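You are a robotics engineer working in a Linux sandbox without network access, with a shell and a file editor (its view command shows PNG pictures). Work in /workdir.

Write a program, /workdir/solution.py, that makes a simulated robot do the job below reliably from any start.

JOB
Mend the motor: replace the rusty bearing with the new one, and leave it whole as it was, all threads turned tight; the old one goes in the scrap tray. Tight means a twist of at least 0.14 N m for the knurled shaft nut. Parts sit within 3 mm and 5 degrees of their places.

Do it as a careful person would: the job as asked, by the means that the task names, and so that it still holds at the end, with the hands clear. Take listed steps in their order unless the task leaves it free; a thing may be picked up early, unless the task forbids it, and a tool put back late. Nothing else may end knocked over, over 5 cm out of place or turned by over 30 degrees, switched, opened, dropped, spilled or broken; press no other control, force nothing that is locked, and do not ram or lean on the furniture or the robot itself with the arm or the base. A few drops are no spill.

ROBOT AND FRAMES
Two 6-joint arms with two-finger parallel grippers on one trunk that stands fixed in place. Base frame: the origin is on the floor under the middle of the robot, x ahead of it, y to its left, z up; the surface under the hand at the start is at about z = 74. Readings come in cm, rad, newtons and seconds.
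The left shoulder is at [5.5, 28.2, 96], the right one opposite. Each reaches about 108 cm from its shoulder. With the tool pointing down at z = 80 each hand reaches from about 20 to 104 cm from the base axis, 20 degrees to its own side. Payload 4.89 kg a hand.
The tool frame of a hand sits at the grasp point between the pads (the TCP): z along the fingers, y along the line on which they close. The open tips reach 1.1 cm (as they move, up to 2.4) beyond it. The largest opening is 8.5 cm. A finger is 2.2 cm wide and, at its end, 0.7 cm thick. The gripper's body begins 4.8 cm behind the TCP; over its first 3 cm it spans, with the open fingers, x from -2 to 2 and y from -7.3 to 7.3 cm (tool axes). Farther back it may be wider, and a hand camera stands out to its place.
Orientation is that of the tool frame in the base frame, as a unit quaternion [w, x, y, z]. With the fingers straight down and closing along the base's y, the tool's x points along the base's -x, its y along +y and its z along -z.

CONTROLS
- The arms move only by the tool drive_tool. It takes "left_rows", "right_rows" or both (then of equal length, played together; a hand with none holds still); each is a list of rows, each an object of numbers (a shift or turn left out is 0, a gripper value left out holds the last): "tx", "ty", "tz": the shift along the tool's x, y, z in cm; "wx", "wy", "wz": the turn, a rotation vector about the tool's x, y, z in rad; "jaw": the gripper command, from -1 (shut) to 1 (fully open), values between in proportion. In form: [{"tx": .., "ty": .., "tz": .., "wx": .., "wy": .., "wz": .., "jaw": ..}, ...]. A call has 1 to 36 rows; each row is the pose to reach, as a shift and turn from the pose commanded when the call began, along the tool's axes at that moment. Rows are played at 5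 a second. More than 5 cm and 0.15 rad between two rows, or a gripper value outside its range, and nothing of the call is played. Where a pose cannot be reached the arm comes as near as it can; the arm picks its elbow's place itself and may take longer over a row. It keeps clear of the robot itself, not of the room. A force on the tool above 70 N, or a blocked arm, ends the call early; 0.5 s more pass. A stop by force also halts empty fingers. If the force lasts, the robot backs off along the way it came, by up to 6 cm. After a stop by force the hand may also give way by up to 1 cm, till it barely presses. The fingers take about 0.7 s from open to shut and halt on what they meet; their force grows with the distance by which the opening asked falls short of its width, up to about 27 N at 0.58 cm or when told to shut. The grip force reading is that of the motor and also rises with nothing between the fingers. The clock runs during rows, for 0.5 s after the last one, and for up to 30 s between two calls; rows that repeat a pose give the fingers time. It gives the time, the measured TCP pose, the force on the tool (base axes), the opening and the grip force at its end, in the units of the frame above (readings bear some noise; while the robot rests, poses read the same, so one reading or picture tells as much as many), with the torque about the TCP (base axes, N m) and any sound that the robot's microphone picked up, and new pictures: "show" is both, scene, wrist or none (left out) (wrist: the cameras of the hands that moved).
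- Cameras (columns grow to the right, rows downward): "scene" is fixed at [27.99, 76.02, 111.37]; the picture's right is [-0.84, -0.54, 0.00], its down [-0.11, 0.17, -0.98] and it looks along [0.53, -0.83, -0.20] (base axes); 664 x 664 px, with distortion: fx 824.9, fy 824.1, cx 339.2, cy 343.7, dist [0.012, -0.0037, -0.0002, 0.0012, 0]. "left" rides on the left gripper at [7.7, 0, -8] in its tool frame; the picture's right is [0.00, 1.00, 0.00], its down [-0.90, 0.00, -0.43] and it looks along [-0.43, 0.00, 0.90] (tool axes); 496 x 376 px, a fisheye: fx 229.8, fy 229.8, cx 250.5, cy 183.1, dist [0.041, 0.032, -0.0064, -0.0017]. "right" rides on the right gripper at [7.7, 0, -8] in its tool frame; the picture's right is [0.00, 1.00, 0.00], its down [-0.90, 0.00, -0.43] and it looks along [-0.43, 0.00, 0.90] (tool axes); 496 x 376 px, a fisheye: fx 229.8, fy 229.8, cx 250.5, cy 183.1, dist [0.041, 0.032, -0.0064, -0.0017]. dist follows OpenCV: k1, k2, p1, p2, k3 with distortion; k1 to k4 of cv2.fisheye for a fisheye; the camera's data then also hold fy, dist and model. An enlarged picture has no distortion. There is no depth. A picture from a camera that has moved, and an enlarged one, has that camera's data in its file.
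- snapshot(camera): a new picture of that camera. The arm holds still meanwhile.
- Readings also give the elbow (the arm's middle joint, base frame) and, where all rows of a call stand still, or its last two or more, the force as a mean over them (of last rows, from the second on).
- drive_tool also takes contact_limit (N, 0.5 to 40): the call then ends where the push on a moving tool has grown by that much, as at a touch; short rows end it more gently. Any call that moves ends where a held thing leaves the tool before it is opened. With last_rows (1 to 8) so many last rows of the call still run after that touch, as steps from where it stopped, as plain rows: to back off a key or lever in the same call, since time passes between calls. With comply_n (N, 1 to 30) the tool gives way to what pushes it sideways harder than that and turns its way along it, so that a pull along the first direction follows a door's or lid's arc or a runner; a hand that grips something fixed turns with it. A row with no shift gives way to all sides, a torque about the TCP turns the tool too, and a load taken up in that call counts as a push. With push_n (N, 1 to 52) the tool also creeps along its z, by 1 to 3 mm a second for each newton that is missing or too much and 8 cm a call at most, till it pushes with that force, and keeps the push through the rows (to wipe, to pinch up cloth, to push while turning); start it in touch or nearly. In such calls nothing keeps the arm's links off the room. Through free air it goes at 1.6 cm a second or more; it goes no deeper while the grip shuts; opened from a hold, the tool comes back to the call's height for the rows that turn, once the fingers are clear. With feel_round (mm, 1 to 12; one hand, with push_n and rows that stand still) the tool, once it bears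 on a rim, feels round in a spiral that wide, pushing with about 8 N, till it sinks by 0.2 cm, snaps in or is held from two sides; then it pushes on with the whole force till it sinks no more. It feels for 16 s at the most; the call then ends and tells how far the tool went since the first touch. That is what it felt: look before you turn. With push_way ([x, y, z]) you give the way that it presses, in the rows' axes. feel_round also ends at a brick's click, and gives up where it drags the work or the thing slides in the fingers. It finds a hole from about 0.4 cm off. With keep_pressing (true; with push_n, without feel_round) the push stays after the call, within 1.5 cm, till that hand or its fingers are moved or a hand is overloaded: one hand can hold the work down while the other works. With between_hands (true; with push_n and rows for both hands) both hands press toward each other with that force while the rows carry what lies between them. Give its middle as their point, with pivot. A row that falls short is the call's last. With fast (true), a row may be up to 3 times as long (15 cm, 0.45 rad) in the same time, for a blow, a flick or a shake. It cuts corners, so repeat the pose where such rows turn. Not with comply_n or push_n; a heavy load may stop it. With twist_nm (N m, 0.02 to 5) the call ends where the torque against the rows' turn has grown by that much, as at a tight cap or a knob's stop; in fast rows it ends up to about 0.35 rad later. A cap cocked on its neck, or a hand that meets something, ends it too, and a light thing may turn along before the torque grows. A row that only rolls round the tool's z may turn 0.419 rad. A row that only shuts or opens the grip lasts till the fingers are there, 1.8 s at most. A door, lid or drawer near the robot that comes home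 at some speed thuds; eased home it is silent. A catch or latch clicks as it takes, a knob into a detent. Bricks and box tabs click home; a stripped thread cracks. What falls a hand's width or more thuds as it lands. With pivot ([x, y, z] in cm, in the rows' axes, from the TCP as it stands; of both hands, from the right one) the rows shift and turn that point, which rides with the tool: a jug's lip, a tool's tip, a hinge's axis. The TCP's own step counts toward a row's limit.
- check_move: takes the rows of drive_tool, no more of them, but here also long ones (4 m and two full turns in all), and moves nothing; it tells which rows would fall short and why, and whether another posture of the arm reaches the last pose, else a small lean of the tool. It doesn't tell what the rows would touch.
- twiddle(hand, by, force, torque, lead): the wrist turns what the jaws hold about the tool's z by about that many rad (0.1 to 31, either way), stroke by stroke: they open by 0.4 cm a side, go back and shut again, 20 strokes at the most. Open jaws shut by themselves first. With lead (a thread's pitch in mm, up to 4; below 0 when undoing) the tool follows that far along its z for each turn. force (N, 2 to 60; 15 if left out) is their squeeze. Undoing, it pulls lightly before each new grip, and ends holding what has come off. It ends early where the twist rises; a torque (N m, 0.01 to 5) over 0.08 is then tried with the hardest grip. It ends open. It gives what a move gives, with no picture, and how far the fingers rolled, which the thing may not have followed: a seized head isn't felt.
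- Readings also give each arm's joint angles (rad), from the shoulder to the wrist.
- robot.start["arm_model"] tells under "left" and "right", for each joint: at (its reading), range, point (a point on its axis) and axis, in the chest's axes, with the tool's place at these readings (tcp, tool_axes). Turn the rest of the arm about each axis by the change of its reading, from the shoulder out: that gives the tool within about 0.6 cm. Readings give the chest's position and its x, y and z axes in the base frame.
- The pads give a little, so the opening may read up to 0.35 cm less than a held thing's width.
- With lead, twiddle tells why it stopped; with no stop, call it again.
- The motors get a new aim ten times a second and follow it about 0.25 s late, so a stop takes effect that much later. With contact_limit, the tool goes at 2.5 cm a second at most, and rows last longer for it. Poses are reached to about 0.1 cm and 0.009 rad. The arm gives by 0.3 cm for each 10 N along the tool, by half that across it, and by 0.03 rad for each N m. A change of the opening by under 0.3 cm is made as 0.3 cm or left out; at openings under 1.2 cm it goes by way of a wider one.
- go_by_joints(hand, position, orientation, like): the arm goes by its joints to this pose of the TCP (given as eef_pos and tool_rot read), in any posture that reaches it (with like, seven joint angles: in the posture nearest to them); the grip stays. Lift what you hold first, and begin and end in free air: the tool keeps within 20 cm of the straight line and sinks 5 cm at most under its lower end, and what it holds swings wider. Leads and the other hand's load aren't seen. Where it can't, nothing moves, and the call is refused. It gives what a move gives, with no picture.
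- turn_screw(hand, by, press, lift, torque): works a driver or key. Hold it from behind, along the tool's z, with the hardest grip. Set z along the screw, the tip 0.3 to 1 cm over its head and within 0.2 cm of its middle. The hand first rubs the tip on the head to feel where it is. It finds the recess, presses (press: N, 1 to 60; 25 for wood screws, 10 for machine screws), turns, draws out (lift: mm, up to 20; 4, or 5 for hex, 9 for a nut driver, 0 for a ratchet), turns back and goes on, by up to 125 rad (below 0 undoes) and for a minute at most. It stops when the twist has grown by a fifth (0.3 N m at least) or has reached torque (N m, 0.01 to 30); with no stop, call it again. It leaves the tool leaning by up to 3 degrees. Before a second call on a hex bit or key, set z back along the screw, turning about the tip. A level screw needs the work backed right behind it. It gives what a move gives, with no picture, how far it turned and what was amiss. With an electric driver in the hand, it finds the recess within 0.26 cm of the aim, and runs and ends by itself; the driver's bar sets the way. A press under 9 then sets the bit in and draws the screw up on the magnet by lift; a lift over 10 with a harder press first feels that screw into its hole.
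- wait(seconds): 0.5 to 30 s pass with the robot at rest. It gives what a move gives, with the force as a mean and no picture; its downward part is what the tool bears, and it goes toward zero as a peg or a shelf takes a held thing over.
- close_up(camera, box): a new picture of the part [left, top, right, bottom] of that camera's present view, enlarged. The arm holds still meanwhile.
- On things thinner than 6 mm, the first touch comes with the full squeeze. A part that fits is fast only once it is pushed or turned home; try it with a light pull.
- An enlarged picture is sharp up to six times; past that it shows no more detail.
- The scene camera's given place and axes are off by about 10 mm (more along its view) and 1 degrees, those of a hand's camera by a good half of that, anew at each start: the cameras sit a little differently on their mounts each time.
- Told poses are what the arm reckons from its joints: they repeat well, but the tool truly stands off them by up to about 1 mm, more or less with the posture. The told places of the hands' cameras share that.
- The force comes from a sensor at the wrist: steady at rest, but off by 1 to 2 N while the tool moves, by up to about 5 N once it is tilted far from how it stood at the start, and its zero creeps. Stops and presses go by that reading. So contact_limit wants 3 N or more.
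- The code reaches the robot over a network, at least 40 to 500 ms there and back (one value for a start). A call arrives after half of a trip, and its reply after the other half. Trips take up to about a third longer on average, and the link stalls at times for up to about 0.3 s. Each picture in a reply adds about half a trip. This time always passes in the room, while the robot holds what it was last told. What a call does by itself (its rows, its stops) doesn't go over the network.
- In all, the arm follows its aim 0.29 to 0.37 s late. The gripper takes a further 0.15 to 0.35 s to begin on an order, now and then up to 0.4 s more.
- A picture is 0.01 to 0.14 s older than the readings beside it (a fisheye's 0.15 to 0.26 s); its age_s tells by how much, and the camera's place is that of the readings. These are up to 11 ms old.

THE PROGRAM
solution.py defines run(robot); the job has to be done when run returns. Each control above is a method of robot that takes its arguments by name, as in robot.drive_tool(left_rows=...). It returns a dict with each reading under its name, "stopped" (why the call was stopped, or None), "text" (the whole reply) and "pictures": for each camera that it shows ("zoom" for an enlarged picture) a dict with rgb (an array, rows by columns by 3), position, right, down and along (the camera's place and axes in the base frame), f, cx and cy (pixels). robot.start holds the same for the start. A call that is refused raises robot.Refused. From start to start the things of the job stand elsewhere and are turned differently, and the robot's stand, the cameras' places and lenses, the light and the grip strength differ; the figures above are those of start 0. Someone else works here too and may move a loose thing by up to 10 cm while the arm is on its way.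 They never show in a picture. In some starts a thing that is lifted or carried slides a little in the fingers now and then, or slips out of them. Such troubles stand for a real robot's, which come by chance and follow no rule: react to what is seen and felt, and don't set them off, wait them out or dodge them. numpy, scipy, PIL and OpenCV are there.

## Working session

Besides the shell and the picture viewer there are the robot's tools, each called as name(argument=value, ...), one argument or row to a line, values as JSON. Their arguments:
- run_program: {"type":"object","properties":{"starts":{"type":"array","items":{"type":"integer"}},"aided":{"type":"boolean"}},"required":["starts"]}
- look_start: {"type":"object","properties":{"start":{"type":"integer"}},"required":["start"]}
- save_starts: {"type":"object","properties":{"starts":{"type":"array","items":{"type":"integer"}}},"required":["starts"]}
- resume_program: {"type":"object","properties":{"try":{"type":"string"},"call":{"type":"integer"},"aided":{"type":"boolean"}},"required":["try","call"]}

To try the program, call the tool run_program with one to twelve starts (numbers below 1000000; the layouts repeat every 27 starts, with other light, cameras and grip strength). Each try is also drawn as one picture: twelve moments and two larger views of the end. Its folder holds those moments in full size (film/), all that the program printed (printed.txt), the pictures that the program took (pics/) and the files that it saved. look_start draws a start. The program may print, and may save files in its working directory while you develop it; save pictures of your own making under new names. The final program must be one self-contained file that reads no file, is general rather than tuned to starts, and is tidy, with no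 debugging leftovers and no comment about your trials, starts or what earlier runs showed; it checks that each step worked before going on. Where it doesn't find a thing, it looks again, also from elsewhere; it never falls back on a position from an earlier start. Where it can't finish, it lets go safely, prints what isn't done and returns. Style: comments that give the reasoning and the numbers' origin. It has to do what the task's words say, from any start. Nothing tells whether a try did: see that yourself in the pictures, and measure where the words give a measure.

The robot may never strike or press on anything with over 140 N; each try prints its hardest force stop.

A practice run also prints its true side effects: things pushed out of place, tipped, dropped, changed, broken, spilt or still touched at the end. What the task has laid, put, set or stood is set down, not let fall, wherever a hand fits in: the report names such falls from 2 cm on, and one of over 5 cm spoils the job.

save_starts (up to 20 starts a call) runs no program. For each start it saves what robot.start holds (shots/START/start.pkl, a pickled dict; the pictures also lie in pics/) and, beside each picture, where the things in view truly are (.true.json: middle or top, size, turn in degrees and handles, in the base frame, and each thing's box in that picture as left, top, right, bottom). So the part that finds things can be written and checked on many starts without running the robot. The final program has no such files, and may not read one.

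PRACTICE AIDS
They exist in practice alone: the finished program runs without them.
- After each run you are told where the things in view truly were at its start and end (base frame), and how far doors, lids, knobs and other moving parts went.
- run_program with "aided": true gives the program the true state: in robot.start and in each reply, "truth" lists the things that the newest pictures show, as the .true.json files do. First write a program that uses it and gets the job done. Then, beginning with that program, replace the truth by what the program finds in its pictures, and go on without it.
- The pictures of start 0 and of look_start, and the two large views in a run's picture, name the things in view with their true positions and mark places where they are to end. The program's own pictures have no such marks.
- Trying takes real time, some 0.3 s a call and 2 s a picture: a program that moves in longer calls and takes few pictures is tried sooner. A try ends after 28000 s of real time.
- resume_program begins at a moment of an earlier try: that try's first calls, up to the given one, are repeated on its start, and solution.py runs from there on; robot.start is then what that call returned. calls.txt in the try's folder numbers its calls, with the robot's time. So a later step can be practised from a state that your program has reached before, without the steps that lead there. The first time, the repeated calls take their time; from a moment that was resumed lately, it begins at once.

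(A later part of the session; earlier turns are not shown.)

```bash
cd /workdir && cat src/40_arm* src/50_scene*
```

```text
# --------------------------------------------------------------------------------------
# An arm with its hand and camera
# --------------------------------------------------------------------------------------

OPEN = 8.5


class Mishap(Exception):
    """A step went wrong; look again and have another go."""


class Stuck(Exception):
    """The job cannot go on."""


def hand_balls(opening):
    """Centres and radii of balls, in the tool frame, that stand for the hand."""
    y, tip = opening / 2, finger_reach(opening)
    finger = [(x, y + out, tip - back, 0) for x in (-1.1, 0, 1.1) for out in (0, 0.75) for back in (0, 0.9, 1.8, 2.7)]
    finger += [(0, y + 1.2, tip - 2.9, 1.2), (0, y + 1.7, tip - 4.7, 1.5), (0, 4 + 0.16 * opening, -5.5, 2), (0, 2, -6.8, 2.1)]
    body = [(0, 0, -11, 4.2), (0, 0, -15.5, 4.5), (0, 0, -20, 4.8), (8.5, 0, -9.8, 3.1), (5, 0, -12, 2.2), (-4.2, 0, -12, 2.4)]
    balls = np.vstack([finger, np.multiply(finger, [1, -1, 1, 1]), body])
    return balls[:, :3], balls[:, 3]


def camera_pose(picture):
    return Pose(picture['position'], np.c_[picture['right'], picture['down'], picture['along']])


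class Arm:
    def __init__(self, robot, side):
        self.robot, self.side = robot, side
        self.read(robot.start)
        self.lens = robot.start['pictures'][side]
        self.mount = self.pose.inverse() * camera_pose(self.lens)  # as told
        self.fix = Pose(np.zeros(3))  # from the told camera to the true one
        self.calibrated, self.bench_tone = False, None
        self.asked = OPEN
        self.load, self.held = None, None  # the part in the fingers and its pose in the tool frame

        # The lengths of the arm, from the model.  The wrist's middle lies 'stem' behind the
        # TCP and 'aside' off the plane in which the arm folds; 'link' joins it to the forearm.
        model = robot.start['arm_model'][side]
        joints = np.array(model['point']) + robot.start['chest position']
        across, fold = np.array(model['axis'][1]), np.diff(joints[[1, 3, 4]], axis=0)
        self.base = joints[0]
        self.stem = (self.pose.p - joints[5]) @ self.pose.axis
        wrist = self.pose(-Z * self.stem)
        self.aside, self.link = (wrist - self.base) @ across, np.linalg.norm(wrist - joints[5])
        self.length = np.linalg.norm(np.cross(fold, across), axis=1).sum()

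    def read(self, reply):
        w, x, y, z = reply[self.side + '_tool_rot']
        self.pose = Pose(reply[self.side + '_eef_pos'], Rotation.from_quat([x, y, z, w]).as_matrix())
        self.opening = reply[self.side + '_gripper_width']
        self.twist = reply[self.side + '_torque'][2]
        self.text = reply['text']

    @property
    def yaw(self):
        return angles_of(self.pose.R)[0]

    # What the arm can do, and the room it takes

    def wrist(self, pose):
        """The wrist's middle, the two ends of its cross piece, and the last joint's angle."""
        middle = pose(-Z * self.stem)
        out = max(apart(middle, self.base), 2 * abs(self.aside))
        across = level(heading(middle - self.base) - np.arcsin(self.aside / out) + np.pi / 2)
        link = unit(np.cross(pose.axis, across))
        inner = middle - self.link * link
        return middle, inner, inner - self.aside * across, np.arctan2(link @ pose.R[:, 1], -link @ pose.R[:, 0])

    def reaches(self, pose):
        *_, forearm, roll = self.wrist(pose)
        return np.linalg.norm(forearm - self.base) < self.length - 0.5 and abs(roll) < 2.85

    def clearance(self, pose, opening, solids, shifts=np.zeros((1, 3)), extra=()):
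        """For each shift of the pose, the least gap from the solids to hand, wrist and extra points."""
        centres, radii = hand_balls(opening)
        *wrist, _ = self.wrist(pose)
        wrist += [wrist[2] + unit(self.base - wrist[2]) * along for along in (10, 20)]
        centres = np.vstack([pose(np.vstack([centres, *extra])), wrist])
        radii = np.r_[radii, np.zeros(len(extra)), [6.0] * len(wrist)]
        return (gap(centres + np.asarray(shifts)[:, None], solids) - radii).min(1)

    def load_hull(self):
        """The load's points in the tool frame: as it is, and slid out to the very fingertips."""
        if self.load is None:
            return ()
        points = self.held(self.load.hull())
        slide = finger_reach(self.opening) - self.load.middle(self.held)[2] + self.load.sag(self.held.R)
        return np.vstack([points, points + Z * max(slide, 0)])

    # Moving

    def drive(self, rows, **options):
        """One call; true if it ran to its end."""
        reply = self.robot.drive_tool(**{self.side + '_rows': rows}, **options)
        self.read(reply)
        if self.load is not None and ('left the tool' in str(reply['stopped']) or self.empty):
            raise Mishap(f'the {self.load.name} slipped out of the fingers')
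        return not reply['stopped']

    @property
    def empty(self):
        """Nothing keeps the fingers from the opening that was asked."""
        return self.opening < self.asked + 0.15

    def follow(self, goals, step=2.5, **options):
        """Go through the poses on straight lines; true if nothing stopped the hand."""
        path = [self.pose]
        for goal in goals:
            last = path[-1]
            shift, swing = goal.p - last.p, Rotation.from_matrix(goal.R @ last.R.T).as_rotvec()
            n = int(np.ceil(max(np.linalg.norm(shift) / step, np.linalg.norm(swing) / 0.13) - 0.01))
            path += [Pose(last.p + shift * k / n, turn(swing * k / n) @ last.R) for k in range(1, n + 1)]
        for first in range(1, len(path), 23):  # 23 rows turn less than half a turn
            steps = [self.pose.inverse() * pose for pose in path[first:first + 23]]
            rows = [dict(zip(('tx', 'ty', 'tz', 'wx', 'wy', 'wz'),
                             np.r_[s.p, Rotation.from_matrix(s.R).as_rotvec()].tolist())) for s in steps]
            if not self.drive(rows + rows[-1:], **options):  # the repeat lets the arm settle
                return False
        return True

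    def shift(self, by, **options):
        return self.follow([self.pose.shifted(by)], **options)

    def lower(self, drop):
        """Go down till the hand bears on something about 'drop' below; true if it does.

        A stop takes effect 0.3 s late, so the last 0.5 cm are taken at 0.5 cm a second.
        """
        bottom = self.pose.shifted(-Z * drop)
        if drop > 0.5 and not self.follow([bottom.shifted(Z * 0.5)], contact_limit=5):
            return True
        return not self.follow([bottom.shifted(-Z * 0.8)], step=0.1, contact_limit=3)

    def roll(self, angle, step=0.41, sink=0.0, **options):
        """Sink along the tool's z, then roll about it; above 0 is clockwise, seen from above."""
        n = int(np.ceil(abs(angle) / step))
        rows = [{'tz': float(sink), 'wz': float(angle * k / n)} for k in range(0 if sink else 1, n + 1)]
        return self.drive(rows, **options)

    def grip(self, opening):
        opening = float(np.clip(opening, 0, OPEN))
        if abs(opening - self.asked) > 0.05:
            self.asked = opening
            self.drive([{'jaw': 2 * opening / OPEN - 1}])

    def release(self, spare=1.2):
        self.load = None
        self.grip(self.opening + spare)

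    # Looking

    def camera(self, tool):
        return tool * self.mount * self.fix

    def view_of(self, picture, pose):
        f = picture['f'], picture.get('fy', picture['f'])
        fisheye = picture['dist'] if picture.get('model') == 'fisheye' else None
        return View(picture['rgb'], pose, f, (picture['cx'], picture['cy']), fisheye,
                    self.bench_tone, self.pose, self.opening)

    def snapshot(self):
        picture = self.robot.snapshot(camera=self.side)['pictures'][self.side]
        if self.bench_tone is None:
            self.bench_tone = bench_tone(picture['rgb'])
        return self.view_of(picture, camera_pose(picture) * self.fix)

    def close_up(self, point, half):
        """An enlarged picture of +-half cm round a point; 42 pixels is the most that sharpens."""
        whole = self.view_of(self.lens, self.camera(self.pose))
        size = np.array(whole.rgb.shape[1::-1])
        pixels = int(np.clip(whole.f[0] * np.arctan(half * whole.scale(point) / whole.f[0]), 42, size.min() / 2 - 1))
        u, v = np.clip(whole.project(point), pixels, size - pixels).astype(int).tolist()
        box = [u - pixels, v - pixels, u + pixels, v + pixels]
        picture = self.robot.close_up(camera=self.side, box=box)['pictures']['zoom']
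        return self.view_of(picture, camera_pose(picture) * self.fix)


# --------------------------------------------------------------------------------------
# What is known of the bench and of the things on it
# --------------------------------------------------------------------------------------

SHAFT_TOP = 11.4  # heights over the bench
THREAD_TOP = 9.8  # the nut's underside when it rests on the start of the thread
TRAY_FLOOR = 0.4
CELL = 0.5  # of the maps
MAP_ORIGIN, MAP_SHAPE = np.array([25.0, -80.0]), (220, 360)  # all that the arms reach ahead


def biggest(mask):
    """The largest connected patch of a mask."""
    count, labels, stats, _ = cv2.connectedComponentsWithStats(mask.astype(np.uint8))
    return labels == 1 + np.argmax(stats[1:, cv2.CC_STAT_AREA]) if count > 1 else mask


def square_of(colour, teal, side, least):
    """Pose of a square with bench round it and at least this share of the colour in it, or None."""
    u, v = CELL * (np.indices((49, 49)) - 24)
    evidence, best, found = colour.astype(np.float32) - teal, 0.0, None
    for angle in np.arange(-9, 9) * np.pi / 36:
        off = np.maximum(np.abs(u * np.cos(angle) + v * np.sin(angle)), np.abs(v * np.cos(angle) - u * np.sin(angle)))
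        inside, rim = off < side / 2, (off >= side / 2) & (off < side / 2 + 2)
        share = cv2.filter2D(evidence, -1, inside / inside.sum())
        border = -cv2.filter2D(evidence, -1, rim / rim.sum())
        score = np.where((share > least) & (border > 0.3), share + border, 0)
        if score.max() > best:
            best, index = score.max(), np.unravel_index(score.argmax(), MAP_SHAPE)
            found = Pose(np.r_[MAP_ORIGIN + CELL * np.array(index), 0], turn(Z * angle))
    return found


def depth_of(mask):
    """Distance of each cell from the edge of the mask."""
    return cv2.distanceTransform(mask.astype(np.uint8), cv2.DIST_L2, 5) * CELL


def look_up(layer, points):
    index = np.round((np.asarray(points)[..., :2] - MAP_ORIGIN) / CELL).astype(int)
    index = np.clip(index, 0, np.array(MAP_SHAPE) - 1)
    return layer[index[..., 0], index[..., 1]]


class Scene:
    def __init__(self):
        self.top = 74.0  # the bench's height as the task gives it, until it has been felt
        self.cells = np.dstack([MAP_ORIGIN + CELL * np.moveaxis(np.indices(MAP_SHAPE), 0, -1), np.zeros(MAP_SHAPE)])
        self.teal, self.pale, self.free = np.zeros((3, *MAP_SHAPE), bool)  # ever, ever, when last seen
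        self.inland = np.zeros(MAP_SHAPE)  # distance from the bench's edge
        self.motor = self.tray = self.leaflet = None  # poses at z = 0, under the thing's middle
        self.where = {}  # poses of the parts that are not in a hand

    def on_axis(self, height):
        return at_height(self.motor.p, self.top + height)

    def on_shaft(self, part, pose):
        return apart(part.middle(pose), self.motor.p) < 0.5 and pose.lean < 0.25 and pose.p[2] > self.top + 3

    def floor_under(self, point):
        """Height of the bench, the plate or the tray's floor, whichever is on top there."""
        return max(slab.pose.p[2] + slab.half[2] for slab in self.ground() if slab.distance(at_height(point, self.top - 1)) < 0)

    def lies_flat(self, pose):
        return pose.lean < 0.14 and abs(pose.p[2] - self.floor_under(pose.p)) < 0.35

    def in_tray(self, point):
        return np.abs(self.tray.local(point)[:2]).max() < 5.2 and point[2] < self.top + 2.5

    # Solids

    def ground(self, clutter=0.0):
        """What things lie on: the bench (raised by the clutter), the motor's 9 x 9 plate, the tray's floor."""
        slabs = [(Pose([80, 0, 0]), 200, clutter), (self.motor, 4.5, 0.8), (self.tray, 6.5, TRAY_FLOOR)]
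        return [Solid(pose.shifted(Z * (self.top - 20)), half, half, 20 + height)
                for pose, half, height in slabs if pose is not None]

    def things(self, without=None):
        """All else that is known to stand about."""
        solids = [solid for part, pose in self.where.items() if part is not without for solid in part.solids(pose)]
        if self.motor is not None:
            # Post, flange, stator and shaft, as (radius, from, to); and the plate's four bolts.
            for radius, low, high in ((1.3, 0.8, 3.3), (2.7, 3.3, 3.9), (2.3, 3.9, 5.9), (0.41, 5.9, SHAFT_TOP)):
                solids.append(Solid(Pose(self.on_axis((low + high) / 2)), radius, (high - low) / 2))
            solids += [Solid(Pose(self.motor(np.array([x, y, self.top + 1]))), 0.5, 0.25)
                       for x in (-3.4, 3.4) for y in (-3.4, 3.4)]
        if self.tray is not None:  # 13 x 13 x 2.8
            solids += [Solid(self.tray * Pose(level(a) * 6.35 + Z * (self.top + 1.4), turn(Z * a)), 0.3, 6.5, 1.4)
                       for a in np.arange(4) * np.pi / 2]
        if self.leaflet is not None:  # a tent 42 wide and 28 high whose front leans back 15 degrees or more
            front = self.leaflet * Pose(Z * self.top, turn(Y * np.radians(15)))
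            solids.append(Solid(front * Pose([6, 0, 15]), 6, 23, 15))
        return solids

    def hazards(self):
        """For travel: a loose thing up to 3 cm high may lie anywhere, and the shaft counts as stout."""
        stout = [] if self.motor is None else [Solid(Pose(self.on_axis(0)), 3, SHAFT_TOP)]
        return self.ground(2.4) + self.things() + stout

    # Reading wide pictures

    def plan(self, view, height):
        """The picture's colour masks, laid on a level plane, and which cells it shows."""
        points = self.cells + Z * (self.top + height)
        steep = unit(points - view.pose.p)[..., 2] < -0.5
        rgb = sample(view.rgb, view.project(points))
        lit = rgb.max(-1) > 0.65 * np.exp(view.bench[1])  # the hand has at most half of the bench's brightness
        seen = view.shows(points) & steep & (lit | view.past_hand(points))
        return colour_masks(rgb, view.bench) & seen, seen

    def learn(self, view):
        """Take in the bench's extent, its free places and the tray from a wide picture."""
        masks, seen = self.plan(view, 0)
        self.free = np.where(seen, cv2.medianBlur(masks[TEAL].astype(np.uint8), 3) > 0, self.free)
        self.teal |= self.free
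        self.pale |= masks[GREY]
        if self.teal.any():
            outline = cv2.convexHull(np.argwhere(biggest(self.teal))[:, ::-1].astype(np.int32))
            self.inland = depth_of(cv2.fillConvexPoly(np.zeros(MAP_SHAPE, np.uint8), outline, 1))
        masks, _ = self.plan(view, 1.4)
        self.tray = square_of(masks[RED], masks[TEAL], 13, 0.75) or self.tray

    def find_plate(self, view):
        """The motor's plate, half hidden by the motor; those printed on the leaflet have no bench round them."""
        masks, _ = self.plan(view, 0.8)
        return square_of(masks[ORANGE], masks[TEAL], 9, 0.25)

    def find_leaflet(self):
        """Its foot is a line 42 long behind the motor, with bench before it and paper after it."""
        best, self.leaflet = 12, None  # at least 12 cm of it must show
        back, along = np.meshgrid(np.arange(4, 20, CELL), np.arange(-45.0, 46), indexing='ij')
        for angle in np.arange(-0.5, 0.5, 0.02):
            points = Pose(self.motor.p, turn(Z * angle))(np.dstack([back, along, 0 * back]))
            before, after = (look_up(self.teal, points + level(angle) * way) * 1.0 for way in (-0.6, 0.6))
            score = before * (1 - after) * look_up(self.pale, points + level(angle) * 0.6) - 0.5 * after
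            score = cv2.blur(score, (41, 1), borderType=cv2.BORDER_CONSTANT) * 41
            index = np.unravel_index(score.argmax(), score.shape)
            if score[index] > best:
                best, self.leaflet = score[index], Pose(points[index], turn(Z * angle))

    def suspects(self, part, view):
        """Places in a wide picture where a patch has the part's colour and size, likeliest first."""
        height = 0.4 + 0.6 * part.radius
        mask = self.plan(view, height)[0][part.colour].astype(np.float32)
        u, v = CELL * (np.indices((45, 45)) - 22)
        strength = np.zeros(MAP_SHAPE, np.float32)
        for angle in np.arange(18) * np.pi / 18 if part is PROPELLER else [0]:
            along, aside = u * np.cos(angle) + v * np.sin(angle), v * np.cos(angle) - u * np.sin(angle)
            off = np.hypot(np.maximum(np.abs(along) - (part.span - part.radius), 0), aside) / part.radius
            core, rim = off < 0.85, (off > 1.4) & (off < 2.0)
            strength = np.maximum(strength, cv2.filter2D(mask, -1, core / core.sum() - rim / rim.sum()))
        peaks = (strength == cv2.dilate(strength, np.ones((7, 7)))) & (strength > 0.07) & (self.inland > 0)
        points = self.cells[peaks][np.argsort(-strength[peaks])] + Z * (self.top + height)
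        # Patches that a known thing accounts for come last: the part may still lie on top of it.
        explained = hidden(points, view.pose.p, self.things(part)) | (gap(points, self.things(part)) < 0.3)
        found = []
        for point in np.vstack([points[~explained][:8], points[explained][:2]]):
            if all(apart(point, other) > 2 for other in found):
                found.append(point)
        return found
```

```bash
cd /workdir && cat src/60_handling*
```

```text
# --------------------------------------------------------------------------------------
# Moving about, finding parts, picking them up and putting them down
# --------------------------------------------------------------------------------------

YAWS = np.arange(-10, 11) * 0.25  # the wrist rolls a good 2.5 rad either way
TILT_LIMITS = -0.45, 1.1  # beyond these the camera or the hand's back comes too near the bench
TILTS = np.r_[-0.45:1:0.15, 1.1]
RIGHTS_ITSELF = 0.35  # every part falls onto its base from this lean; the least stable does from 0.68


class Handler:
    def __init__(self, robot):
        self.robot, self.scene = robot, Scene()
        self.left, self.right = Arm(robot, 'left'), Arm(robot, 'right')
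        self.arm = self.left  # the one at work; the other keeps out of the way
        self.last_seen = {}

    # Travel

    def safe(self, pose, opening=None):
        """The pose, raised as far as it takes to be 1 cm clear of everything."""
        arm, rises = self.arm, np.arange(0, 32, 0.5)
        room = arm.clearance(pose, opening or arm.opening, self.scene.hazards(), rises[:, None] * Z, arm.load_hull())
        blocked = np.flatnonzero(room < 1)
        return pose.shifted(Z * (rises[blocked[-1]] + 0.5 if len(blocked) else 0))

    def feasible(self, pose, opening=None):
        """The safe pose nearest to this one that the arm reaches, or None."""
        inward = unit(at_height(self.arm.base - pose.p, 0))
        tries = (self.safe(pose.shifted(inward * step), opening) for step in range(0, 40, 2))
        return next((each for each in tries if self.arm.reaches(each)), None)

    def travel(self, goal):
        """Go up, across and down.  A load stays as low as is safe, where a slip does least harm."""
        arm = self.arm
        start, angles = arm.pose, np.array([angles_of(arm.pose.R), angles_of(goal.R)])
        n = int(max(apart(start.p, goal.p) / 2.2, np.abs(angles[1] - angles[0]).sum() / 0.12)) + 1
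        path = []
        for s in np.linspace(0, 1, n + 1):
            point = start.p + s * (goal.p - start.p)
            if arm.load is not None:
                point[2] = min(start.p[2], goal.p[2])
            path.append(self.safe(Pose(point, attitude(*(angles[0] + s * (angles[1] - angles[0]))))))
        heights = [max(pose.p[2] for pose in path[max(i - 1, 0):i + 2]) for i in range(n + 1)]
        path = [Pose(at_height(pose.p, z), pose.R) for pose, z in zip(path, heights)]
        if n == 1:
            path[0] = self.safe(start)
        above = self.safe(goal)
        arrived = arm.follow(path[:-1] + (path[-1:] if n > 1 else []) + [above])
        if arrived and above.p[2] > goal.p[2]:
            arrived = arm.follow([goal], contact_limit=6)
        if not arrived or np.linalg.norm(arm.pose.p - goal.p) > 1:
            raise Mishap(f'the {arm.side} hand was held up on its way')

    def withdraw(self):
        """Take the working hand up and back to its own side."""
        rest = Pose(at_height(self.arm.base + X * 44, self.scene.top + 30), DOWN)
        if apart(self.arm.pose.p, rest.p) > 2:
            self.travel(rest)

    def use(self, arm):
        if arm is not self.arm:
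            self.withdraw()
            self.arm = arm

    def arm_for(self, point):
        """The left arm wherever it can both pick and lift, else the right."""
        for arm in (self.left, self.right):
            if all(arm.reaches(Pose(point + Z * rise, DOWN)) for rise in (2, 13)):
                return arm
        return None

    # Looking

    def overview(self, point, height, yaw=0.0):
        """A wide picture from about this far over a place; None if it shows no bench."""
        pose = self.feasible(Pose(at_height(point, self.scene.top + height), attitude(yaw)), OPEN)
        if pose is None:
            return None
        self.travel(pose)
        if self.arm.load is None:
            self.arm.grip(OPEN)
        view = self.arm.snapshot()
        if view.bench is None:
            return None
        self.scene.learn(view)
        return view

    def calibrate(self, part, pose):
        """Find how the camera truly sits, on a part of known height; its pose, or None.

        Turning the hand round the part tells the camera's place from the part's.  Near and far
        views tell a turn of the camera from a shift, and views from the side show its roll.
        """
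        arm, blockers, middle, shots = self.arm, self.scene.things(part), part.middle(pose), []
        for x, y, rise, yaw in ((-5, 8, 13, 0), (-5, -8, 13, 0), (-1, 0, 7, 1.45), (-1, 0, 7, -1.45), (-1, 0, 7, 0)):
            goal = self.feasible(Pose(middle + turn(Z * yaw) @ [x, y, rise], attitude(yaw)))
            if goal is None:
                continue
            self.travel(goal)
            view = arm.close_up(middle, part.span + 3.5)
            found, score = fit(part, view, [pose], disc(3, 0.13), blockers, leeway(1.0, 0.02, 0.02))
            if score > GOOD_FIT:
                shots.append((view.pose * arm.fix.inverse(), view.pose.local(part.middle(found))))

        def misfit(unknowns):
            # The arm stands off by up to 0.1, a picture's depth is 6 times as unsure, and the
            # task puts the camera's error at about 0.5 cm and 0.01 rad.
            fix, target = Pose(unknowns[:3], turn(unknowns[3:6])), at_height(unknowns[6:], middle[2])
            errors = [((told * fix).local(target) - seen, unit(seen)) for told, seen in shots]
            errors = [(error - 0.83 * ray * (error @ ray)) / 0.05 for error, ray in errors]
            return np.concatenate(errors + [unknowns[:3] / 0.5, unknowns[3:6] / 0.01])

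        if len(shots) < 4:
            return None
        solution = least_squares(misfit, np.r_[np.zeros(6), middle[:2]])
        if np.abs(solution.fun).max() > 5:  # the part did not stay where it was
            return None
        arm.fix, arm.calibrated = Pose(solution.x[:3], turn(solution.x[3:6])), True
        return part.placed(at_height(solution.x[6:], middle[2]), pose.R)

    def look_at(self, part, pose, avoid=None):
        """A close-up from over the part, with a yaw that is well away from 'avoid'."""
        arm, scene, middle, options = self.arm, self.scene, part.middle(pose), []
        # Look as the hand will grip, so that errors cancel; but both blades show best from the side.
        wish = wrap(heading(pose.R[:, 0]) + np.pi / 2, np.pi) if part is PROPELLER else self.yaw_for(part, pose)
        blockers, back = scene.things(part), 0 if pose.lean < 0.25 else 2.5
        for yaw in np.r_[wish, YAWS[::2]]:
            for rise in (0, 5):
                over = middle + Z * (part.height / 2 + (9 if part is PROPELLER else 6) + rise) - level(yaw) * back
                tool = self.safe(Pose(over, attitude(yaw)))
                if arm.reaches(tool) and (avoid is None or abs(wrap(yaw - avoid)) > 0.9):
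                    eye = arm.camera(tool).p
                    covered = hidden(part.outline(pose, eye, 16)[0], eye, blockers).mean()
                    options.append((covered + 0.15 * abs(yaw - wish) + 0.015 * tool.p[2], tool))
        if not options:
            raise Mishap(f'the {arm.side} hand cannot get over the {part.name}')
        self.travel(min(options, key=lambda option: option[0])[1])
        arm.grip(max(arm.asked, 2 * part.radius + 1.4))
        return arm.close_up(middle, part.span + part.height / 2 + 2)

    def fit_on_shaft(self, part, view, R):
        """The part, if the view shows it threaded on the shaft at any height."""
        scene = self.scene
        guesses = [Pose(scene.on_axis(part.seat), R @ spin) for spin in spins(part)]
        rises = np.arange(-0.2, SHAFT_TOP + 0.4 - part.seat, 0.07)[:, None] * Z
        pose, score = fit(part, view, guesses, rises, scene.things(part), leeway((0.02, 0.02, 0.3), 0.01, 0.1), 3)
        return pose if score > GOOD_FIT else None

    def fit_lying(self, part, view, point, radius, known=None):
        """The part, in whatever way it lies, if the view shows it near this point."""
        scene, ray, best = self.scene, unit(view.pose.p - point), (None, GOOD_FIT)
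        blockers, shifts = scene.things(part), disc(radius, 0.14 * np.sqrt(part.span))

        def resting(R, height):
            return part.placed(point + ray * (scene.top + height + part.sag(R) - point[2]) / ray[2], R)

        # First as it was, then any way on the ground, then caught higher up on another thing.
        rounds = [([resting(R, 0.3) for R in attitudes(part)], 0.2)]
        if known is not None:
            rounds.insert(0, ([part.placed(point, known @ spin) for spin in spins(part)], 0.04))
        for height in (2.5, 5, 7.5, 10):
            if gap(part.middle(resting(np.eye(3), height)), blockers) < part.span + 0.5:
                rounds.append(([resting(R, height) for R in attitudes(part)], 0.2))
        for guesses, lean in rounds:
            pose, score = fit(part, view, guesses, shifts, blockers, leeway(0.4, lean, 0.2), 8)
            if score > best[1] and part.middle(pose)[2] - part.sag(pose.R) > scene.top - 0.7:
                best = part.righted(pose), score
            if best[1] > GOOD_FIT + 0.12:
                break
        return best[0]

    def inspect(self, part, pose):
        """Measure a part from close by; None if it is not where it was thought to be."""
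        scene = self.scene
        if scene.on_shaft(part, pose):
            self.use(self.left)
            R = turn(Z * heading(pose.R[:, 0]))
            return self.fit_on_shaft(part, self.look_at(part, pose), R)
        arm = self.arm_for(part.middle(pose))
        if arm is None:
            return None
        self.use(arm)
        if not arm.calibrated:
            self.overview(pose.p, 16)
            pose = self.calibrate(part, pose)
            if pose is None:
                return None
        views = [self.look_at(part, pose)]
        pose = self.fit_lying(part, views[0], part.middle(pose), 2, pose.R)
        if pose is None:
            return None
        blockers, play = scene.things(part), leeway(0.3, 0.1, 0.1)
        if scene.lies_flat(pose):
            # The ground's height is better known than the depth that one picture gives.
            ray = unit(views[0].pose.p - part.middle(pose))
            pose = pose.shifted(ray * (scene.floor_under(pose.p) - pose.p[2]) / ray[2])
            return Pose(pose.p, turn(Z * heading(pose.R[:, 0])))
        # Anything else gets a second view, which settles its height and which end is its top.
        views.append(self.look_at(part, pose, avoid=arm.yaw))
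        cuts = [view.aimed(part.middle(pose), part.span + 2.5, 40 / np.sqrt(part.span)) for view in views]
        guesses = [pose, self.fit_lying(part, views[1], part.middle(pose), 1.5, pose.R)]
        guesses = [part.placed(part.middle(guess), guess.R * way)
                   for guess in guesses if guess is not None for way in ([1, 1, 1], [1, -1, -1])]
        guesses = [refine(part, guess, cuts, blockers, play) for guess in guesses]
        scores = [np.mean([quality(part, guess, cut, blockers) for cut in cuts]) for guess in guesses]
        return part.righted(guesses[np.argmax(scores)]) if max(scores) > 0.75 * GOOD_FIT else None

    def spot(self, part, view):
        """Poses of whatever passes for the part in a wide picture and in a close-up from the same place."""
        for point in self.scene.suspects(part, view):
            pose = self.fit_lying(part, self.arm.close_up(point, part.span + 4), point, 2.5)
            if pose is not None:
                return pose
        return None

    def search(self, part):
        """Look for a part from several sides, first round where it was last, then over the whole bench."""
        scene, motor = self.scene, self.scene.motor.p
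        last = self.last_seen.get(part, motor)
        lookouts = [(last - X * 3, 19, 0), (last, 19, -1.5), (last, 19, 1.5), (motor + [-8, -25, 0], 26, 0),
                    (motor + [-5, 28, 0], 26, 0), (motor + [4, 12, 0], 17, -1.8), (motor + [4, -12, 0], 17, 1.8)]
        for point, height, yaw in lookouts:
            self.use(self.left)
            view = self.overview(point, height, yaw)
            if view is None:
                continue
            pose = self.spot(part, view)
            if pose is None and apart(point, motor) < 15:
                pose = self.fit_on_shaft(part, self.arm.close_up(scene.on_axis(part.seat + 2), part.span + 3), np.eye(3))
            if pose is not None:
                scene.where[part] = pose
                pose = self.inspect(part, pose)
                del scene.where[part]
            if pose is not None:
                return pose
        raise Stuck(f'the {part.name} is nowhere to be seen within reach')

    def locate(self, part):
        """Where the part is right now."""
        where = self.scene.where
        pose = self.inspect(part, where[part]) if part in where else None
        if pose is None:
            if part in where:
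                self.last_seen[part] = where.pop(part).p
            print(f'Looking for the {part.name}.')
            pose = self.search(part)
        where[part] = pose
        return pose

    # Picking up

    @staticmethod
    def yaw_for(part, pose):
        """The likely yaw of the grip: along the blades, or with the camera at a fallen part's top."""
        if part is PROPELLER:
            return wrap(heading(pose.R[:, 0]) + 0.4, np.pi) - 0.4
        if np.sin(pose.lean) < 0.25:
            return 0.0
        yaw = heading(-pose.axis)
        return yaw if abs(yaw) < YAWS[-1] else wrap(yaw, np.pi)

    @staticmethod
    def grasps(part, pose):
        """Ways to take a part, as (cost, tool pose, width between the fingers)."""
        on_side, width = abs(pose.axis[2]) < 0.3, 2 * part.radius
        if part is PROPELLER:
            lines = [(heading(pose.R[:, 0]), part.height if on_side else width, 0)]
        elif np.sin(pose.lean) < 0.2:
            lines = [(yaw, width, 0) for yaw in np.arange(12) * np.pi / 12]
        else:  # across the bore, or else by the faces, which only serves to move it
            lines = [(heading(pose.axis), width, 0)]
            lines += [(heading(pose.axis) + np.pi / 2, part.height, 6)] * (on_side and part is not CAP)
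        usual = finger_reach(width) - part.hold + part.height / 2  # of the tips past the middle
        depths = (usual, usual - 0.2) if pose.lean < 0.2 else (1.0, 0.55, 0.3)
        for line, width, penalty in lines:
            for yaw in (yaw for yaw in wrap(line + np.array([0, np.pi])) if abs(yaw) < YAWS[-1] + 0.2):
                for tilt in TILTS:
                    # The tilt that would stand the part upright, and the lean that would be left.
                    R = attitude(yaw, tilt)
                    needed = np.arctan2(pose.axis @ R[:, 0], -pose.axis @ R[:, 2])
                    needed = wrap(needed - 0.3, np.pi) + 0.3 if part.reversible else needed
                    left = abs(needed - np.clip(needed, *TILT_LIMITS))
                    cost = penalty + 4 * max(left - RIGHTS_ITSELF, 0) + abs(tilt) + 1.5 * min(abs(needed), 1.5)
                    for aside in (0, 0.4, -0.4, 0.8, -0.8):
                        for rank, depth in enumerate(depths):
                            tcp = part.middle(pose) + R @ [aside, 0, depth - finger_reach(width)]
                            yield cost + 0.15 * abs(yaw + 0.1) + abs(aside) + 0.3 * rank, Pose(tcp, R), width

    def plan_grasp(self, part, pose):
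        """The cheapest grasp that has room, with wide margins if possible: tool pose, width, opening."""
        arm, ground, things = self.arm, self.scene.ground(), self.scene.things(part)
        options = sorted(self.grasps(part, pose), key=lambda option: option[0])
        blades = part.solids(pose)[1:]
        for spare, margin, dearest in ((1.4, 0.5, 0.6), (0.8, 0.2, 2), (1.2, 0.3, 20), (0.6, 0.05, 20)):
            for cost, tool, width in options:
                if cost > options[0][0] + dearest:
                    break
                way_in = [-tool.axis * back + Z * up for back, up in ((0, 0), (1.5, 0), (3, 0), (4.5, 0), (4.5, 3), (4.5, 7))]
                if (arm.clearance(tool, width, ground)[0] > 0.04 and arm.reaches(tool)
                        and arm.clearance(tool, width + spare, things + blades, way_in).min() > min(margin, spare / 2)
                        and arm.clearance(tool, width, things)[0] > margin
                        and arm.reaches(self.safe(tool.shifted(way_in[3])))):
                    return tool, width, width + spare
        raise Mishap(f'there is no room to grip the {part.name}')

    def close_on(self, part, width):
        """Grip the part that is between the fingers."""
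        arm = self.arm
        # 1.1 short of its width gives the full squeeze, and after a slip the fingers stay off the shaft.
        arm.grip(max(width - 1.1, 0))
        if not 0.9 * width - 0.35 < arm.opening < width + 0.35:  # facets and soft pads read less
            arm.release()
            raise Mishap(f'the fingers did not close on the {part.name}')
        held = arm.pose.inverse() * self.scene.where.pop(part)
        arm.load, arm.held = part, held.shifted(-Y * part.middle(held)[1])  # the fingers centre it

    def pick(self, part):
        """Pick up a part that has just been located."""
        arm = self.arm
        tool, width, opening = self.plan_grasp(part, self.scene.where[part])
        before = tool.shifted(-tool.axis * 4.5)
        arm.grip(opening)
        self.travel(before)
        arm.follow([tool], contact_limit=5)
        if np.linalg.norm(arm.pose.p - tool.p) > 0.35:
            arm.follow([before])
            raise Mishap(f'the fingers met something on their way to the {part.name}')
        self.close_on(part, width)
        if tool.axis[2] > -0.99:  # a slanted grip comes out the way it went in
            arm.follow([before], contact_limit=15)

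    def check_load(self):
        """Measure how the part sits in the fingers, as it may have slid or swung; gives the view."""
        arm, part = self.arm, self.arm.load
        view = arm.close_up((arm.pose * arm.held)(Z * part.height / 3), part.span + part.height / 2 + 1.5)
        middle, R = part.middle(arm.pose * arm.held), arm.pose.R
        down = np.arange(-0.2, part.height / 2 + 2, 0.05)[:, None] * -Z
        anywhere = (disc(part.height / 2 + 1.4, 0.1) @ turn(X * np.pi / 2).T + Z * 0.5) @ R.T  # between the pads
        best, found = GOOD_FIT, None
        # One view hardly tells a shift along its own line, so the plainer story gets a head start.
        for handicap, shifts, swings, loose in ((0.0, down, [0], 0.04), (0.05, anywhere, [0], 0.2),
                                                (0.07, anywhere, np.arange(-12, 13) * 0.25, 0.2)):
            guesses = [part.placed(middle, R @ turn(Y * swing) @ arm.held.R @ spin)
                       for swing in swings for spin in spins(part) if spin[0, 0] > 0.85]
            play = leeway((loose, 0.1, 0.2), (0.02, loose / 2), 0.1, R)
            pose, score = fit(part, view, guesses, shifts, self.scene.things(), play)
            if score - handicap > best:
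                best, found = score - handicap, pose
            if best > 0.74:
                break
        if found is None:
            arm.drive([{}])  # raises if the fingers have closed on nothing meanwhile
            return None
        arm.held = arm.pose.inverse() * found
        return view

    # Putting down

    def bench_spots(self, part):
        """Free places on the bench and their costs: near the motor, and far from the edges."""
        scene = self.scene
        spots = scene.on_axis(0) + disc(45, 1.5)
        distance, inland = np.linalg.norm(spots - scene.on_axis(0), axis=1), look_up(scene.inland, spots)
        good = (distance > 9 + part.radius) & (inland > 5) & (look_up(depth_of(scene.free), spots) > part.radius + 2)
        good &= gap(spots + Z, scene.things()) > part.radius + 3
        return spots[good], (distance + 1.2 * np.maximum(15 - inland, 0))[good]

    def plan_rest(self, spots, costs, taker=None):
        """A tool pose that sets the load on one of the spots, as upright as can be; or None."""
        arm, part, scene = self.arm, self.arm.load, self.scene
        hull, tips = arm.held(part.hull()), hand_balls(arm.opening)[0][hand_balls(arm.opening)[1] == 0]
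        things, ground, room = scene.things(), scene.ground(), depth_of(scene.free)
        if taker is not None:
            good = [taker.reaches(Pose(spot + unit(spot - taker.base) * 2 + Z * 14, DOWN)) for spot in spots]
            spots, costs = spots[good], costs[good]
        options = []
        for tilt, roll in [(tilt, 0) for tilt in TILTS] + [(0, 0.6), (0, -0.6)]:
            lean = part.righted(Pose(np.zeros(3), attitude(0, tilt, roll) @ arm.held.R)).lean
            cost = 80 * max(lean - RIGHTS_ITSELF, 0) + 25 * lean + 8 * abs(tilt) + 20 * abs(roll)
            for yaw in np.r_[arm.yaw, YAWS]:
                R = attitude(yaw, tilt, roll)
                offset = at_height(-R @ part.middle(arm.held), -(np.vstack([hull, tips]) @ R[2]).min())
                options.append((cost + 4 * abs(yaw - arm.yaw), Pose(offset, R)))
        pairs = np.add.outer([cost for cost, _ in options], costs)
        ups, hopeless = np.arange(0, 12, 2)[:, None] * Z, set()
        for i, k in zip(*np.unravel_index(np.argsort(pairs, axis=None), pairs.shape)):
            tool = options[i][1].shifted(spots[k])
            if i in hopeless or not arm.reaches(tool) or not arm.reaches(tool.shifted(Z * 13)):
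                continue
            if arm.clearance(tool, arm.opening, ground[:1])[0] < -0.01:
                hopeless.add(i)
            elif ((part is not PROPELLER or look_up(room, tool(hull)).min() > 1.5)
                  and gap(tool(hull) + ups[:, None], things).min() > (2.5 if part is PROPELLER else 1.5)
                  and arm.clearance(tool, arm.opening + 1.4, things, ups).min() > 0.9):
                return tool
        return None

    def set_down(self, rest, height, colour):
        """Take the load to a planned rest on ground of this height and colour; false if it is not fit."""
        arm, part, scene = self.arm, self.arm.load, self.scene
        planned = arm.held
        self.travel(self.safe(rest))
        view = self.check_load()
        spot = at_height(part.middle(rest * planned), scene.top + height)
        if view is not None:
            points = spot + disc(part.radius + 0.8, 0.4)
            points = points[view.visible(points, part.solids(arm.pose * arm.held)) & view.past_hand(points)]
            if len(points) > 10:
                masks = colour_masks(sample(view.rgb, view.project(points)[None]), view.bench)
                if masks[colour].mean() < 0.75:
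                    scene.free &= np.linalg.norm(scene.cells - at_height(spot, 0), axis=-1) > part.radius + 1
                    return False
            if planned.axis @ arm.held.axis < np.cos(RIGHTS_ITSELF):
                return False

        def clearance():
            points = np.vstack([arm.held(part.hull()), hand_balls(arm.opening)[0]])
            return arm.pose(points)[:, 2].min() - spot[2]

        arm.lower(clearance())
        if clearance() > 0.6 and self.check_load() is not None and clearance() > 0.6:
            scene.free &= np.linalg.norm(scene.cells - at_height(spot, 0), axis=-1) > part.radius + 1
            return False
        pose = part.righted(arm.pose * arm.held)
        R = turn(Z * heading(pose.R[:, 0])) if pose.lean < 0.7 else pose.R
        arm.release()
        scene.where[part] = part.placed(at_height(part.middle(pose), spot[2] + part.sag(R)), R)
        return True

    def park(self, taker=None):
        """Set the load down on a free part of the bench that the taker reaches too."""
        for _ in range(4):
            rest = self.plan_rest(*self.bench_spots(self.arm.load), taker or self.left)
            if rest is None:
                self.overview(self.scene.motor.p + [-6, 10, 0], 20)
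            elif self.set_down(rest, 0, TEAL):
                return
        raise Stuck(f'there is no place to set down the {self.arm.load.name}')

    def recover(self):
        """After a mishap: note where a lost part went, or set down one that is still held."""
        arm, part, scene = self.arm, self.arm.load, self.scene
        if part is None:
            return
        arm.read(self.robot.wait(seconds=1))  # for the fingers to close, or a fallen part to come to rest
        if not arm.empty:
            self.park()
            return
        arm.load = None
        arm.grip(2 * part.radius + 1.4)
        self.last_seen[part] = arm.pose.p
        if apart(arm.pose.p, scene.motor.p) < 1:  # most likely it slid down the shaft
            scene.where[part] = Pose(scene.on_axis(part.seat), turn(Z * heading((arm.pose * arm.held).R[:, 0])))
```

```bash
cd /workdir && cat src/70_job*
```

```text
# --------------------------------------------------------------------------------------
# The job
# --------------------------------------------------------------------------------------

PITCH = 0.125  # of the shaft's thread
STROKE = np.radians(225)  # a multiple of 45 degrees, so each new grip meets the same kind of facet
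LEAD = PITCH * STROKE / (2 * np.pi)
TIGHT = 0.28  # N m: twice what is asked, since the sensor is off by up to 0.04; it meets a hard stop here
SEATED = 0.25  # a part's height is measured to about 0.1; the task allows 0.3
TRUE_TURN = np.radians(2.5)  # half of what the task allows


class Repair(Handler):
    def __init__(self, robot):
        super().__init__(robot)
        self.home = {}  # the turn of bell and propeller as found
        self.tight = False
        self.cap_pushes, self.snapped = 0, False

    def persist(self, step, *parts):
        """Repeat a step, each time from a fresh look, till it reports that it is done."""
        trouble = 'it would not go'
        for _ in range(14):
            try:
                self.recover()
                if step(*parts):
                    return
            except Mishap as mishap:
                trouble = str(mishap)
                print(f'Trying again: {trouble}.')
        raise Stuck(trouble)

    # Getting one's bearings

    def get_bearings(self):
        """Find the motor, feel the bench, calibrate the left camera and note how things stand."""
        scene, left = self.scene, self.left
        self.arm = self.right
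        self.use(left)
        for x, y in ((70, 18), (80, 12), (65, -5), (65, 35), (55, 15)):  # spread over what the arm reaches
            view = self.overview((x, y), 32)
            scene.motor = view and scene.find_plate(view)
            if scene.motor is not None:
                break
        else:
            raise Stuck('the motor is nowhere to be seen')
        motor = scene.motor.p
        self.overview(motor + [-3, 12, 0], 30)
        self.overview(motor + [-3, -14, 0], 30)
        scene.find_leaflet()
        scene.where = {CAP: Pose(scene.on_axis(CAP.seat))}
        self.feel_bench()

        self.overview(motor - X * 5, 24)
        cap = Pose(scene.on_axis(CAP.seat))
        cap, score = fit(CAP, left.close_up(cap.p, 6), [cap], disc(4, 0.15), [], leeway((1, 1, 0.1), 0.02, 0))
        if score < GOOD_FIT:
            raise Mishap('the cap does not show on the motor')
        scene.motor = Pose(at_height(cap.p, 0), scene.motor.R)
        cap = scene.where[CAP] = Pose(scene.on_axis(CAP.seat))
        cap = self.calibrate(CAP, cap)
        if cap is None:
            raise Mishap('the views of the cap do not agree')
        scene.motor = Pose(at_height(cap.p, 0), scene.motor.R)

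        scene.where = {part: Pose(scene.on_axis(part.seat)) for part in (CAP, NUT)}
        scene.teal[:] = scene.pale[:] = False  # map it anew with the calibrated camera
        self.overview(motor - X * 3, 21)
        for part in (PROPELLER, BELL):
            pose = self.fit_on_shaft(part, left.close_up(scene.on_axis(part.seat), part.span + 3), np.eye(3))
            if pose is None:
                raise Mishap(f'the {part.name} does not show on the motor')
            self.home[part] = turn(Z * heading(pose.R[:, 0]))
            scene.where[part] = Pose(scene.on_axis(part.seat), self.home[part])
        scene.where[OLD] = Pose(scene.on_axis(OLD.seat))
        # Nothing is taken apart before the new bearing and the tray have been found.
        for offset in ((-5, 20, 0), (-5, -22, 0), (-12, 0, 0), (0, -32, 0), (0, 32, 0)):
            view = self.overview(motor + offset, 26)
            pose = self.spot(NEW, view) if view and NEW not in scene.where else None
            if pose is not None:
                scene.where[NEW] = Pose(at_height(pose.p, scene.top)) if pose.lean < 0.2 else pose
            if offset[1] <= 0 and NEW in scene.where and scene.tray is not None:
                break
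        else:
            raise Mishap('the new bearing or the tray is nowhere to be seen')
        scene.find_leaflet()
        return True

    def feel_bench(self):
        """Touch the bench on a free spot; the grips pass only 0.14 cm over it."""
        scene, arm = self.scene, self.arm
        spots, costs = self.bench_spots(BELL)
        costs += 100 * (np.linalg.norm(spots - scene.on_axis(0), axis=1) < PROPELLER.span + 8)
        spot = next((spot for spot in spots[np.argsort(costs)] if self.arm_for(spot + X * 3) is arm), None)
        if spot is None:
            raise Mishap('no free spot shows on the bench')
        arm.grip(2.5)
        self.travel(Pose(spot + Z * 18, DOWN))
        self.travel(Pose(spot + Z * 7, DOWN))
        heights = []
        for _ in range(6):
            if arm.lower(arm.pose.p[2] - finger_reach(arm.opening) - (heights or [scene.top])[-1]):
                heights.append(arm.pose.p[2] - finger_reach(arm.opening))
                arm.shift(Z * 0.5)
            if len(heights) > 1 and abs(heights[-1] - heights[-2]) < 0.1:
                scene.top = np.mean(heights[-2:])
                arm.shift(Z * 15)
                return
        raise Mishap('the bench could not be felt')

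    # At the shaft

    def reach_shaft(self, part, yaw):
        """Bring the open fingers round a part that is on the shaft."""
        arm, scene = self.arm, self.scene
        height = scene.where[part].p[2] - scene.top
        height = part.seat if height < part.seat + SEATED else height
        tool = Pose(scene.on_axis(height + part.hold), attitude(yaw))
        arm.grip(2 * part.radius + 1.4)
        self.travel(self.safe(tool))
        arm.follow([tool], contact_limit=5)
        if np.linalg.norm(arm.pose.p - tool.p) > 0.35:
            raise Mishap(f'the fingers met something on their way to the {part.name}')
        return tool

    def unscrew(self):
        """Undo the nut stroke by stroke till it follows a light pull; ends holding it."""
        arm = self.arm
        tool = self.reach_shaft(NUT, -STROKE / 2)
        for _ in range(20):
            self.close_on(NUT, 2 * NUT.radius)
            arm.roll(-STROKE, sink=-LEAD)
            tool = tool.shifted(Z * LEAD)
            nearly_off = tool.p[2] - NUT.hold - self.scene.top > THREAD_TOP - 0.5 * LEAD
            if nearly_off and arm.shift(Z * 0.6, step=0.1, contact_limit=6):
                return
            self.regrip(tool)
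        raise Mishap('the nut does not come off')

    def regrip(self, tool):
        """Let go of the nut and roll back to the start of a stroke."""
        arm = self.arm
        self.scene.where[NUT] = Pose(tool.p - Z * NUT.hold)
        arm.release()
        arm.roll(arm.yaw - angles_of(tool.R)[0])
        arm.follow([tool])

    def screw_down(self):
        """Run the nut down and tighten it till the wrist feels TIGHT."""
        arm, scene = self.arm, self.scene
        tool = self.reach_shaft(NUT, STROKE / 2)
        lowest = scene.top + NUT.seat + NUT.hold
        for _ in range(18):
            zero = arm.twist
            self.close_on(NUT, 2 * NUT.radius)
            # Full speed only while the seat is surely more than a stroke away.
            far = tool.p[2] - lowest > 3 * LEAD
            sink = LEAD if tool.p[2] > lowest else 0.0
            if not arm.roll(STROKE, 0.41 if far else 0.12, sink, twist_nm=0.1):
                # Near the seat the twist is read at rest; the last steps add 0.15 N m at most.
                while arm.yaw > -YAWS[-1] and arm.twist - zero < TIGHT:
                    arm.roll(0.022 if arm.twist - zero > 0.13 else 0.07)
            self.tight = arm.twist - zero >= TIGHT
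            tool = tool.shifted(-Z * sink)
            if self.tight:
                arm.release()
                scene.where[NUT] = Pose(scene.on_axis(NUT.seat))
                return
            self.regrip(tool)
        raise Mishap('the nut does not come tight')

    def take(self, part):
        """Get a part that has just been located into the hand, from the shaft or from anywhere else."""
        arm, scene = self.arm, self.scene
        pose = scene.where[part]
        if not scene.on_shaft(part, pose):
            self.pick(part)
            return
        if part is NUT:
            self.unscrew()
        else:
            self.reach_shaft(part, self.yaw_for(part, pose))
            self.close_on(part, 2 * part.radius)
        # Straight up till its underside has passed the tip.  The cap's fit lets go at about 10 N.
        rise = scene.top + SHAFT_TOP + 0.5 - (arm.pose * arm.held).p[2]
        if not arm.shift(Z * rise, contact_limit=35):
            scene.where[part] = arm.pose * arm.held
            arm.release()
            raise Mishap(f'the {part.name} does not come off the shaft')
        if part is NUT:
            arm.roll(arm.yaw)

    def over_shaft(self, height):
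        """The tool pose that holds the load upright on the shaft's line, turned as it was found."""
        arm, part = self.arm, self.arm.load
        held = part.righted(Pose(np.zeros(3), DOWN) * arm.held)
        axis = np.cross(held.axis, Z)
        upright = turn(unit(axis) * held.lean)
        yaws = [0.0]
        if part.period:  # the very same turn if the wrist has it, else one that looks the same
            yaw = heading(self.home[part][:, 0]) - heading(upright @ held.R[:, 0])
            yaws = sorted(wrap(yaw + np.arange(0, 2 * np.pi, part.period)), key=lambda each: abs(each - arm.yaw))
        R = turn(Z * next(yaw for yaw in yaws if abs(yaw) < 2)) @ upright
        return Pose(self.scene.on_axis(height) - R @ held.p, R @ DOWN)

    def press_home(self):
        """Let the load feel its way onto the shaft and down to its seat, and let go."""
        arm, part, scene = self.arm, self.arm.load, self.scene
        seat, force = THREAD_TOP if part is NUT else part.seat, 8
        if part is CAP:  # it snaps on under about 10 N
            force, self.cap_pushes = 20 + 4 * min(self.cap_pushes, 3), self.cap_pushes + 1
        for _ in range(3):  # the bell may stop at the shaft's tip, and once more on the stator
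            arm.drive([{}] * 4, push_n=force, feel_round=4, push_way=(-arm.pose.R[2]).tolist())
            self.snapped = part is CAP and any(sound in arm.text.partition('heard')[2] for sound in ('snap', 'click'))
            height = part.middle(arm.pose * arm.held)[2] - part.height / 2 - scene.top
            if height < seat + 0.3:
                break
        bore = 3.0 if part is BELL else 0.0  # how high its bore begins
        if height + bore > SHAFT_TOP - 0.3:
            raise Mishap(f'the {part.name} did not find the shaft')
        R = turn(Z * heading((arm.pose * arm.held).R[:, 0]))
        arm.release()
        scene.where[part] = Pose(scene.on_axis(seat), R)

    def mount(self):
        """Put the load on the shaft; false if it sits too badly in the fingers for that."""
        arm, part = self.arm, self.arm.load

        def square():
            held = part.righted(Pose(np.zeros(3), DOWN) * arm.held)
            # The hand must not come down on what is under the part, and must have 0.3 cm of it.
            deepest, shallowest = part.hold - 0.35, finger_reach(arm.opening) + part.height - 0.3
            return held.lean < 0.2 and deepest < -held.p[2] < shallowest

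        if not square():
            return False
        self.travel(self.safe(self.over_shaft(SHAFT_TOP)))
        if self.check_load() is None or not square():
            return False
        entry = self.over_shaft(SHAFT_TOP + 0.3 - (3.0 if part is BELL else 0.0))
        arm.follow([Pose(at_height(entry.p, arm.pose.p[2]), entry.R)])
        arm.follow([entry], contact_limit=4)
        self.press_home()
        return True

    def askew(self, part, pose):
        """How far a part on the shaft is turned from how it was found."""
        return wrap(heading(pose.R[:, 0]) - heading(self.home[part][:, 0]), part.period) if part.period else 0.0

    # The steps; each begins with a look and is repeated till that look shows it done

    def take_off(self, part):
        pose = self.locate(part)
        if self.scene.lies_flat(pose) and apart(pose.p, self.scene.motor.p) > part.radius + 8:
            return True
        self.take(part)
        self.park()
        return False

    def scrap(self):
        """Lay the rusty bearing in the tray.  If it fell in, it is taken up and laid down after all."""
        scene = self.scene
        self.locate(OLD)
        self.take(OLD)
        for _ in range(3):
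            offsets = disc(3, 1)
            spots, costs = scene.tray.p + Z * (scene.top + TRAY_FLOOR) + offsets, 4 * np.linalg.norm(offsets, axis=1)
            rest = self.plan_rest(spots, costs)
            if rest is None:
                break
            laid = self.set_down(rest, TRAY_FLOOR, RED)
            self.overview(scene.tray.p - X * 4, 18)  # to see the result, or where the tray has gone
            if laid:
                point = OLD.middle(scene.where[OLD])
                pose = self.fit_lying(OLD, self.arm.close_up(point, 5), point, 2, np.eye(3))
                return pose is not None and scene.in_tray(OLD.middle(pose))
        self.park(self.right if self.arm is self.left else self.left)  # for the other hand
        return False

    def put_on(self, part):
        scene = self.scene
        pose = self.locate(part)
        if not scene.on_shaft(part, pose):
            self.take(part)
            if self.arm is not self.left or not self.mount():
                self.park()
            return False
        height = pose.p[2] - scene.top
        seated = abs(height - part.seat) < SEATED and abs(self.askew(part, pose)) < TRUE_TURN
        if part is NUT and self.tight and not seated:  # tight too high up: off and on again
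            self.tight = False
            self.take(NUT)
            self.park()
        elif part is NUT and not self.tight and height < THREAD_TOP + 0.3:
            self.screw_down()
        elif seated and (part is not CAP or self.snapped or self.cap_pushes > 2):
            return True
        else:
            self.reach_shaft(part, self.yaw_for(part, pose))
            self.close_on(part, 2 * part.radius)
            if part.period:
                self.arm.roll(self.askew(part, pose), 0.1)
            self.press_home()
        return False

    def true_propeller(self):
        """The propeller spins freely and may have been nudged; turn it back by a blade."""
        arm, scene = self.left, self.scene
        pose = self.locate(PROPELLER)
        askew = self.askew(PROPELLER, pose)
        if abs(askew) < TRUE_TURN:
            return True
        # The blade is widest 5 cm out.  Take the one that stays farther from the leaflet.
        now = wrap(heading(pose.R[:, 0]) - askew / 2 - np.pi + 0.3, np.pi) + np.pi - 0.3 + askew / 2
        yaw = wrap(now - askew / 2, np.pi) + askew / 2
        arc = [Pose(scene.on_axis(PROPELLER.seat + 2.3) + level(now - back) * 5.2, attitude(yaw - back))
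               for back in np.linspace(0, askew, 2 + int(abs(askew) / 0.08))]
        arm.grip(4.2)
        self.travel(arc[0])
        arm.grip(2.0)
        arm.follow(arc[1:], contact_limit=15)
        arm.grip(4.2)
        scene.where[PROPELLER] = Pose(pose.p, turn(-Z * askew) @ pose.R)
        return False

    def clear_hands(self):
        """Set down what may still be held, and take the hand away."""
        try:
            self.recover()
        except (Mishap, Stuck):
            arm = self.arm
            if arm.load is not None:  # no good place: straight down till it rests on something
                part, arm.load = arm.load, None
                arm.follow([Pose(at_height(arm.pose.p, self.scene.top), arm.pose.R)], contact_limit=4)
                arm.grip(2 * part.radius + 1.4)
        self.withdraw()


def run(robot):
    job = Repair(robot)
    steps = [('find the motor, the new bearing and the tray', job.get_bearings)]
    steps += [(f'take off the {part.name}', job.take_off, part) for part in (CAP, NUT, PROPELLER, BELL)]
    steps += [('put the rusty bearing in the tray', job.scrap)]
    steps += [(f'put on the {part.name}', job.put_on, part) for part in (NEW, BELL, PROPELLER, NUT, CAP)]
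    steps += [('set the propeller as it was', job.true_propeller)]
    try:
        while steps:
            job.persist(*steps[0][1:])
            print('Done:', steps.pop(0)[0])
    except (Stuck, robot.Refused) as reason:
        print(f'Giving up: {reason}. Not done:', '; '.join(step[0] for step in steps))
    try:
        job.clear_hands()
    except (Mishap, robot.Refused) as reason:
        print(f'The hand is not clear: {reason}.')
```

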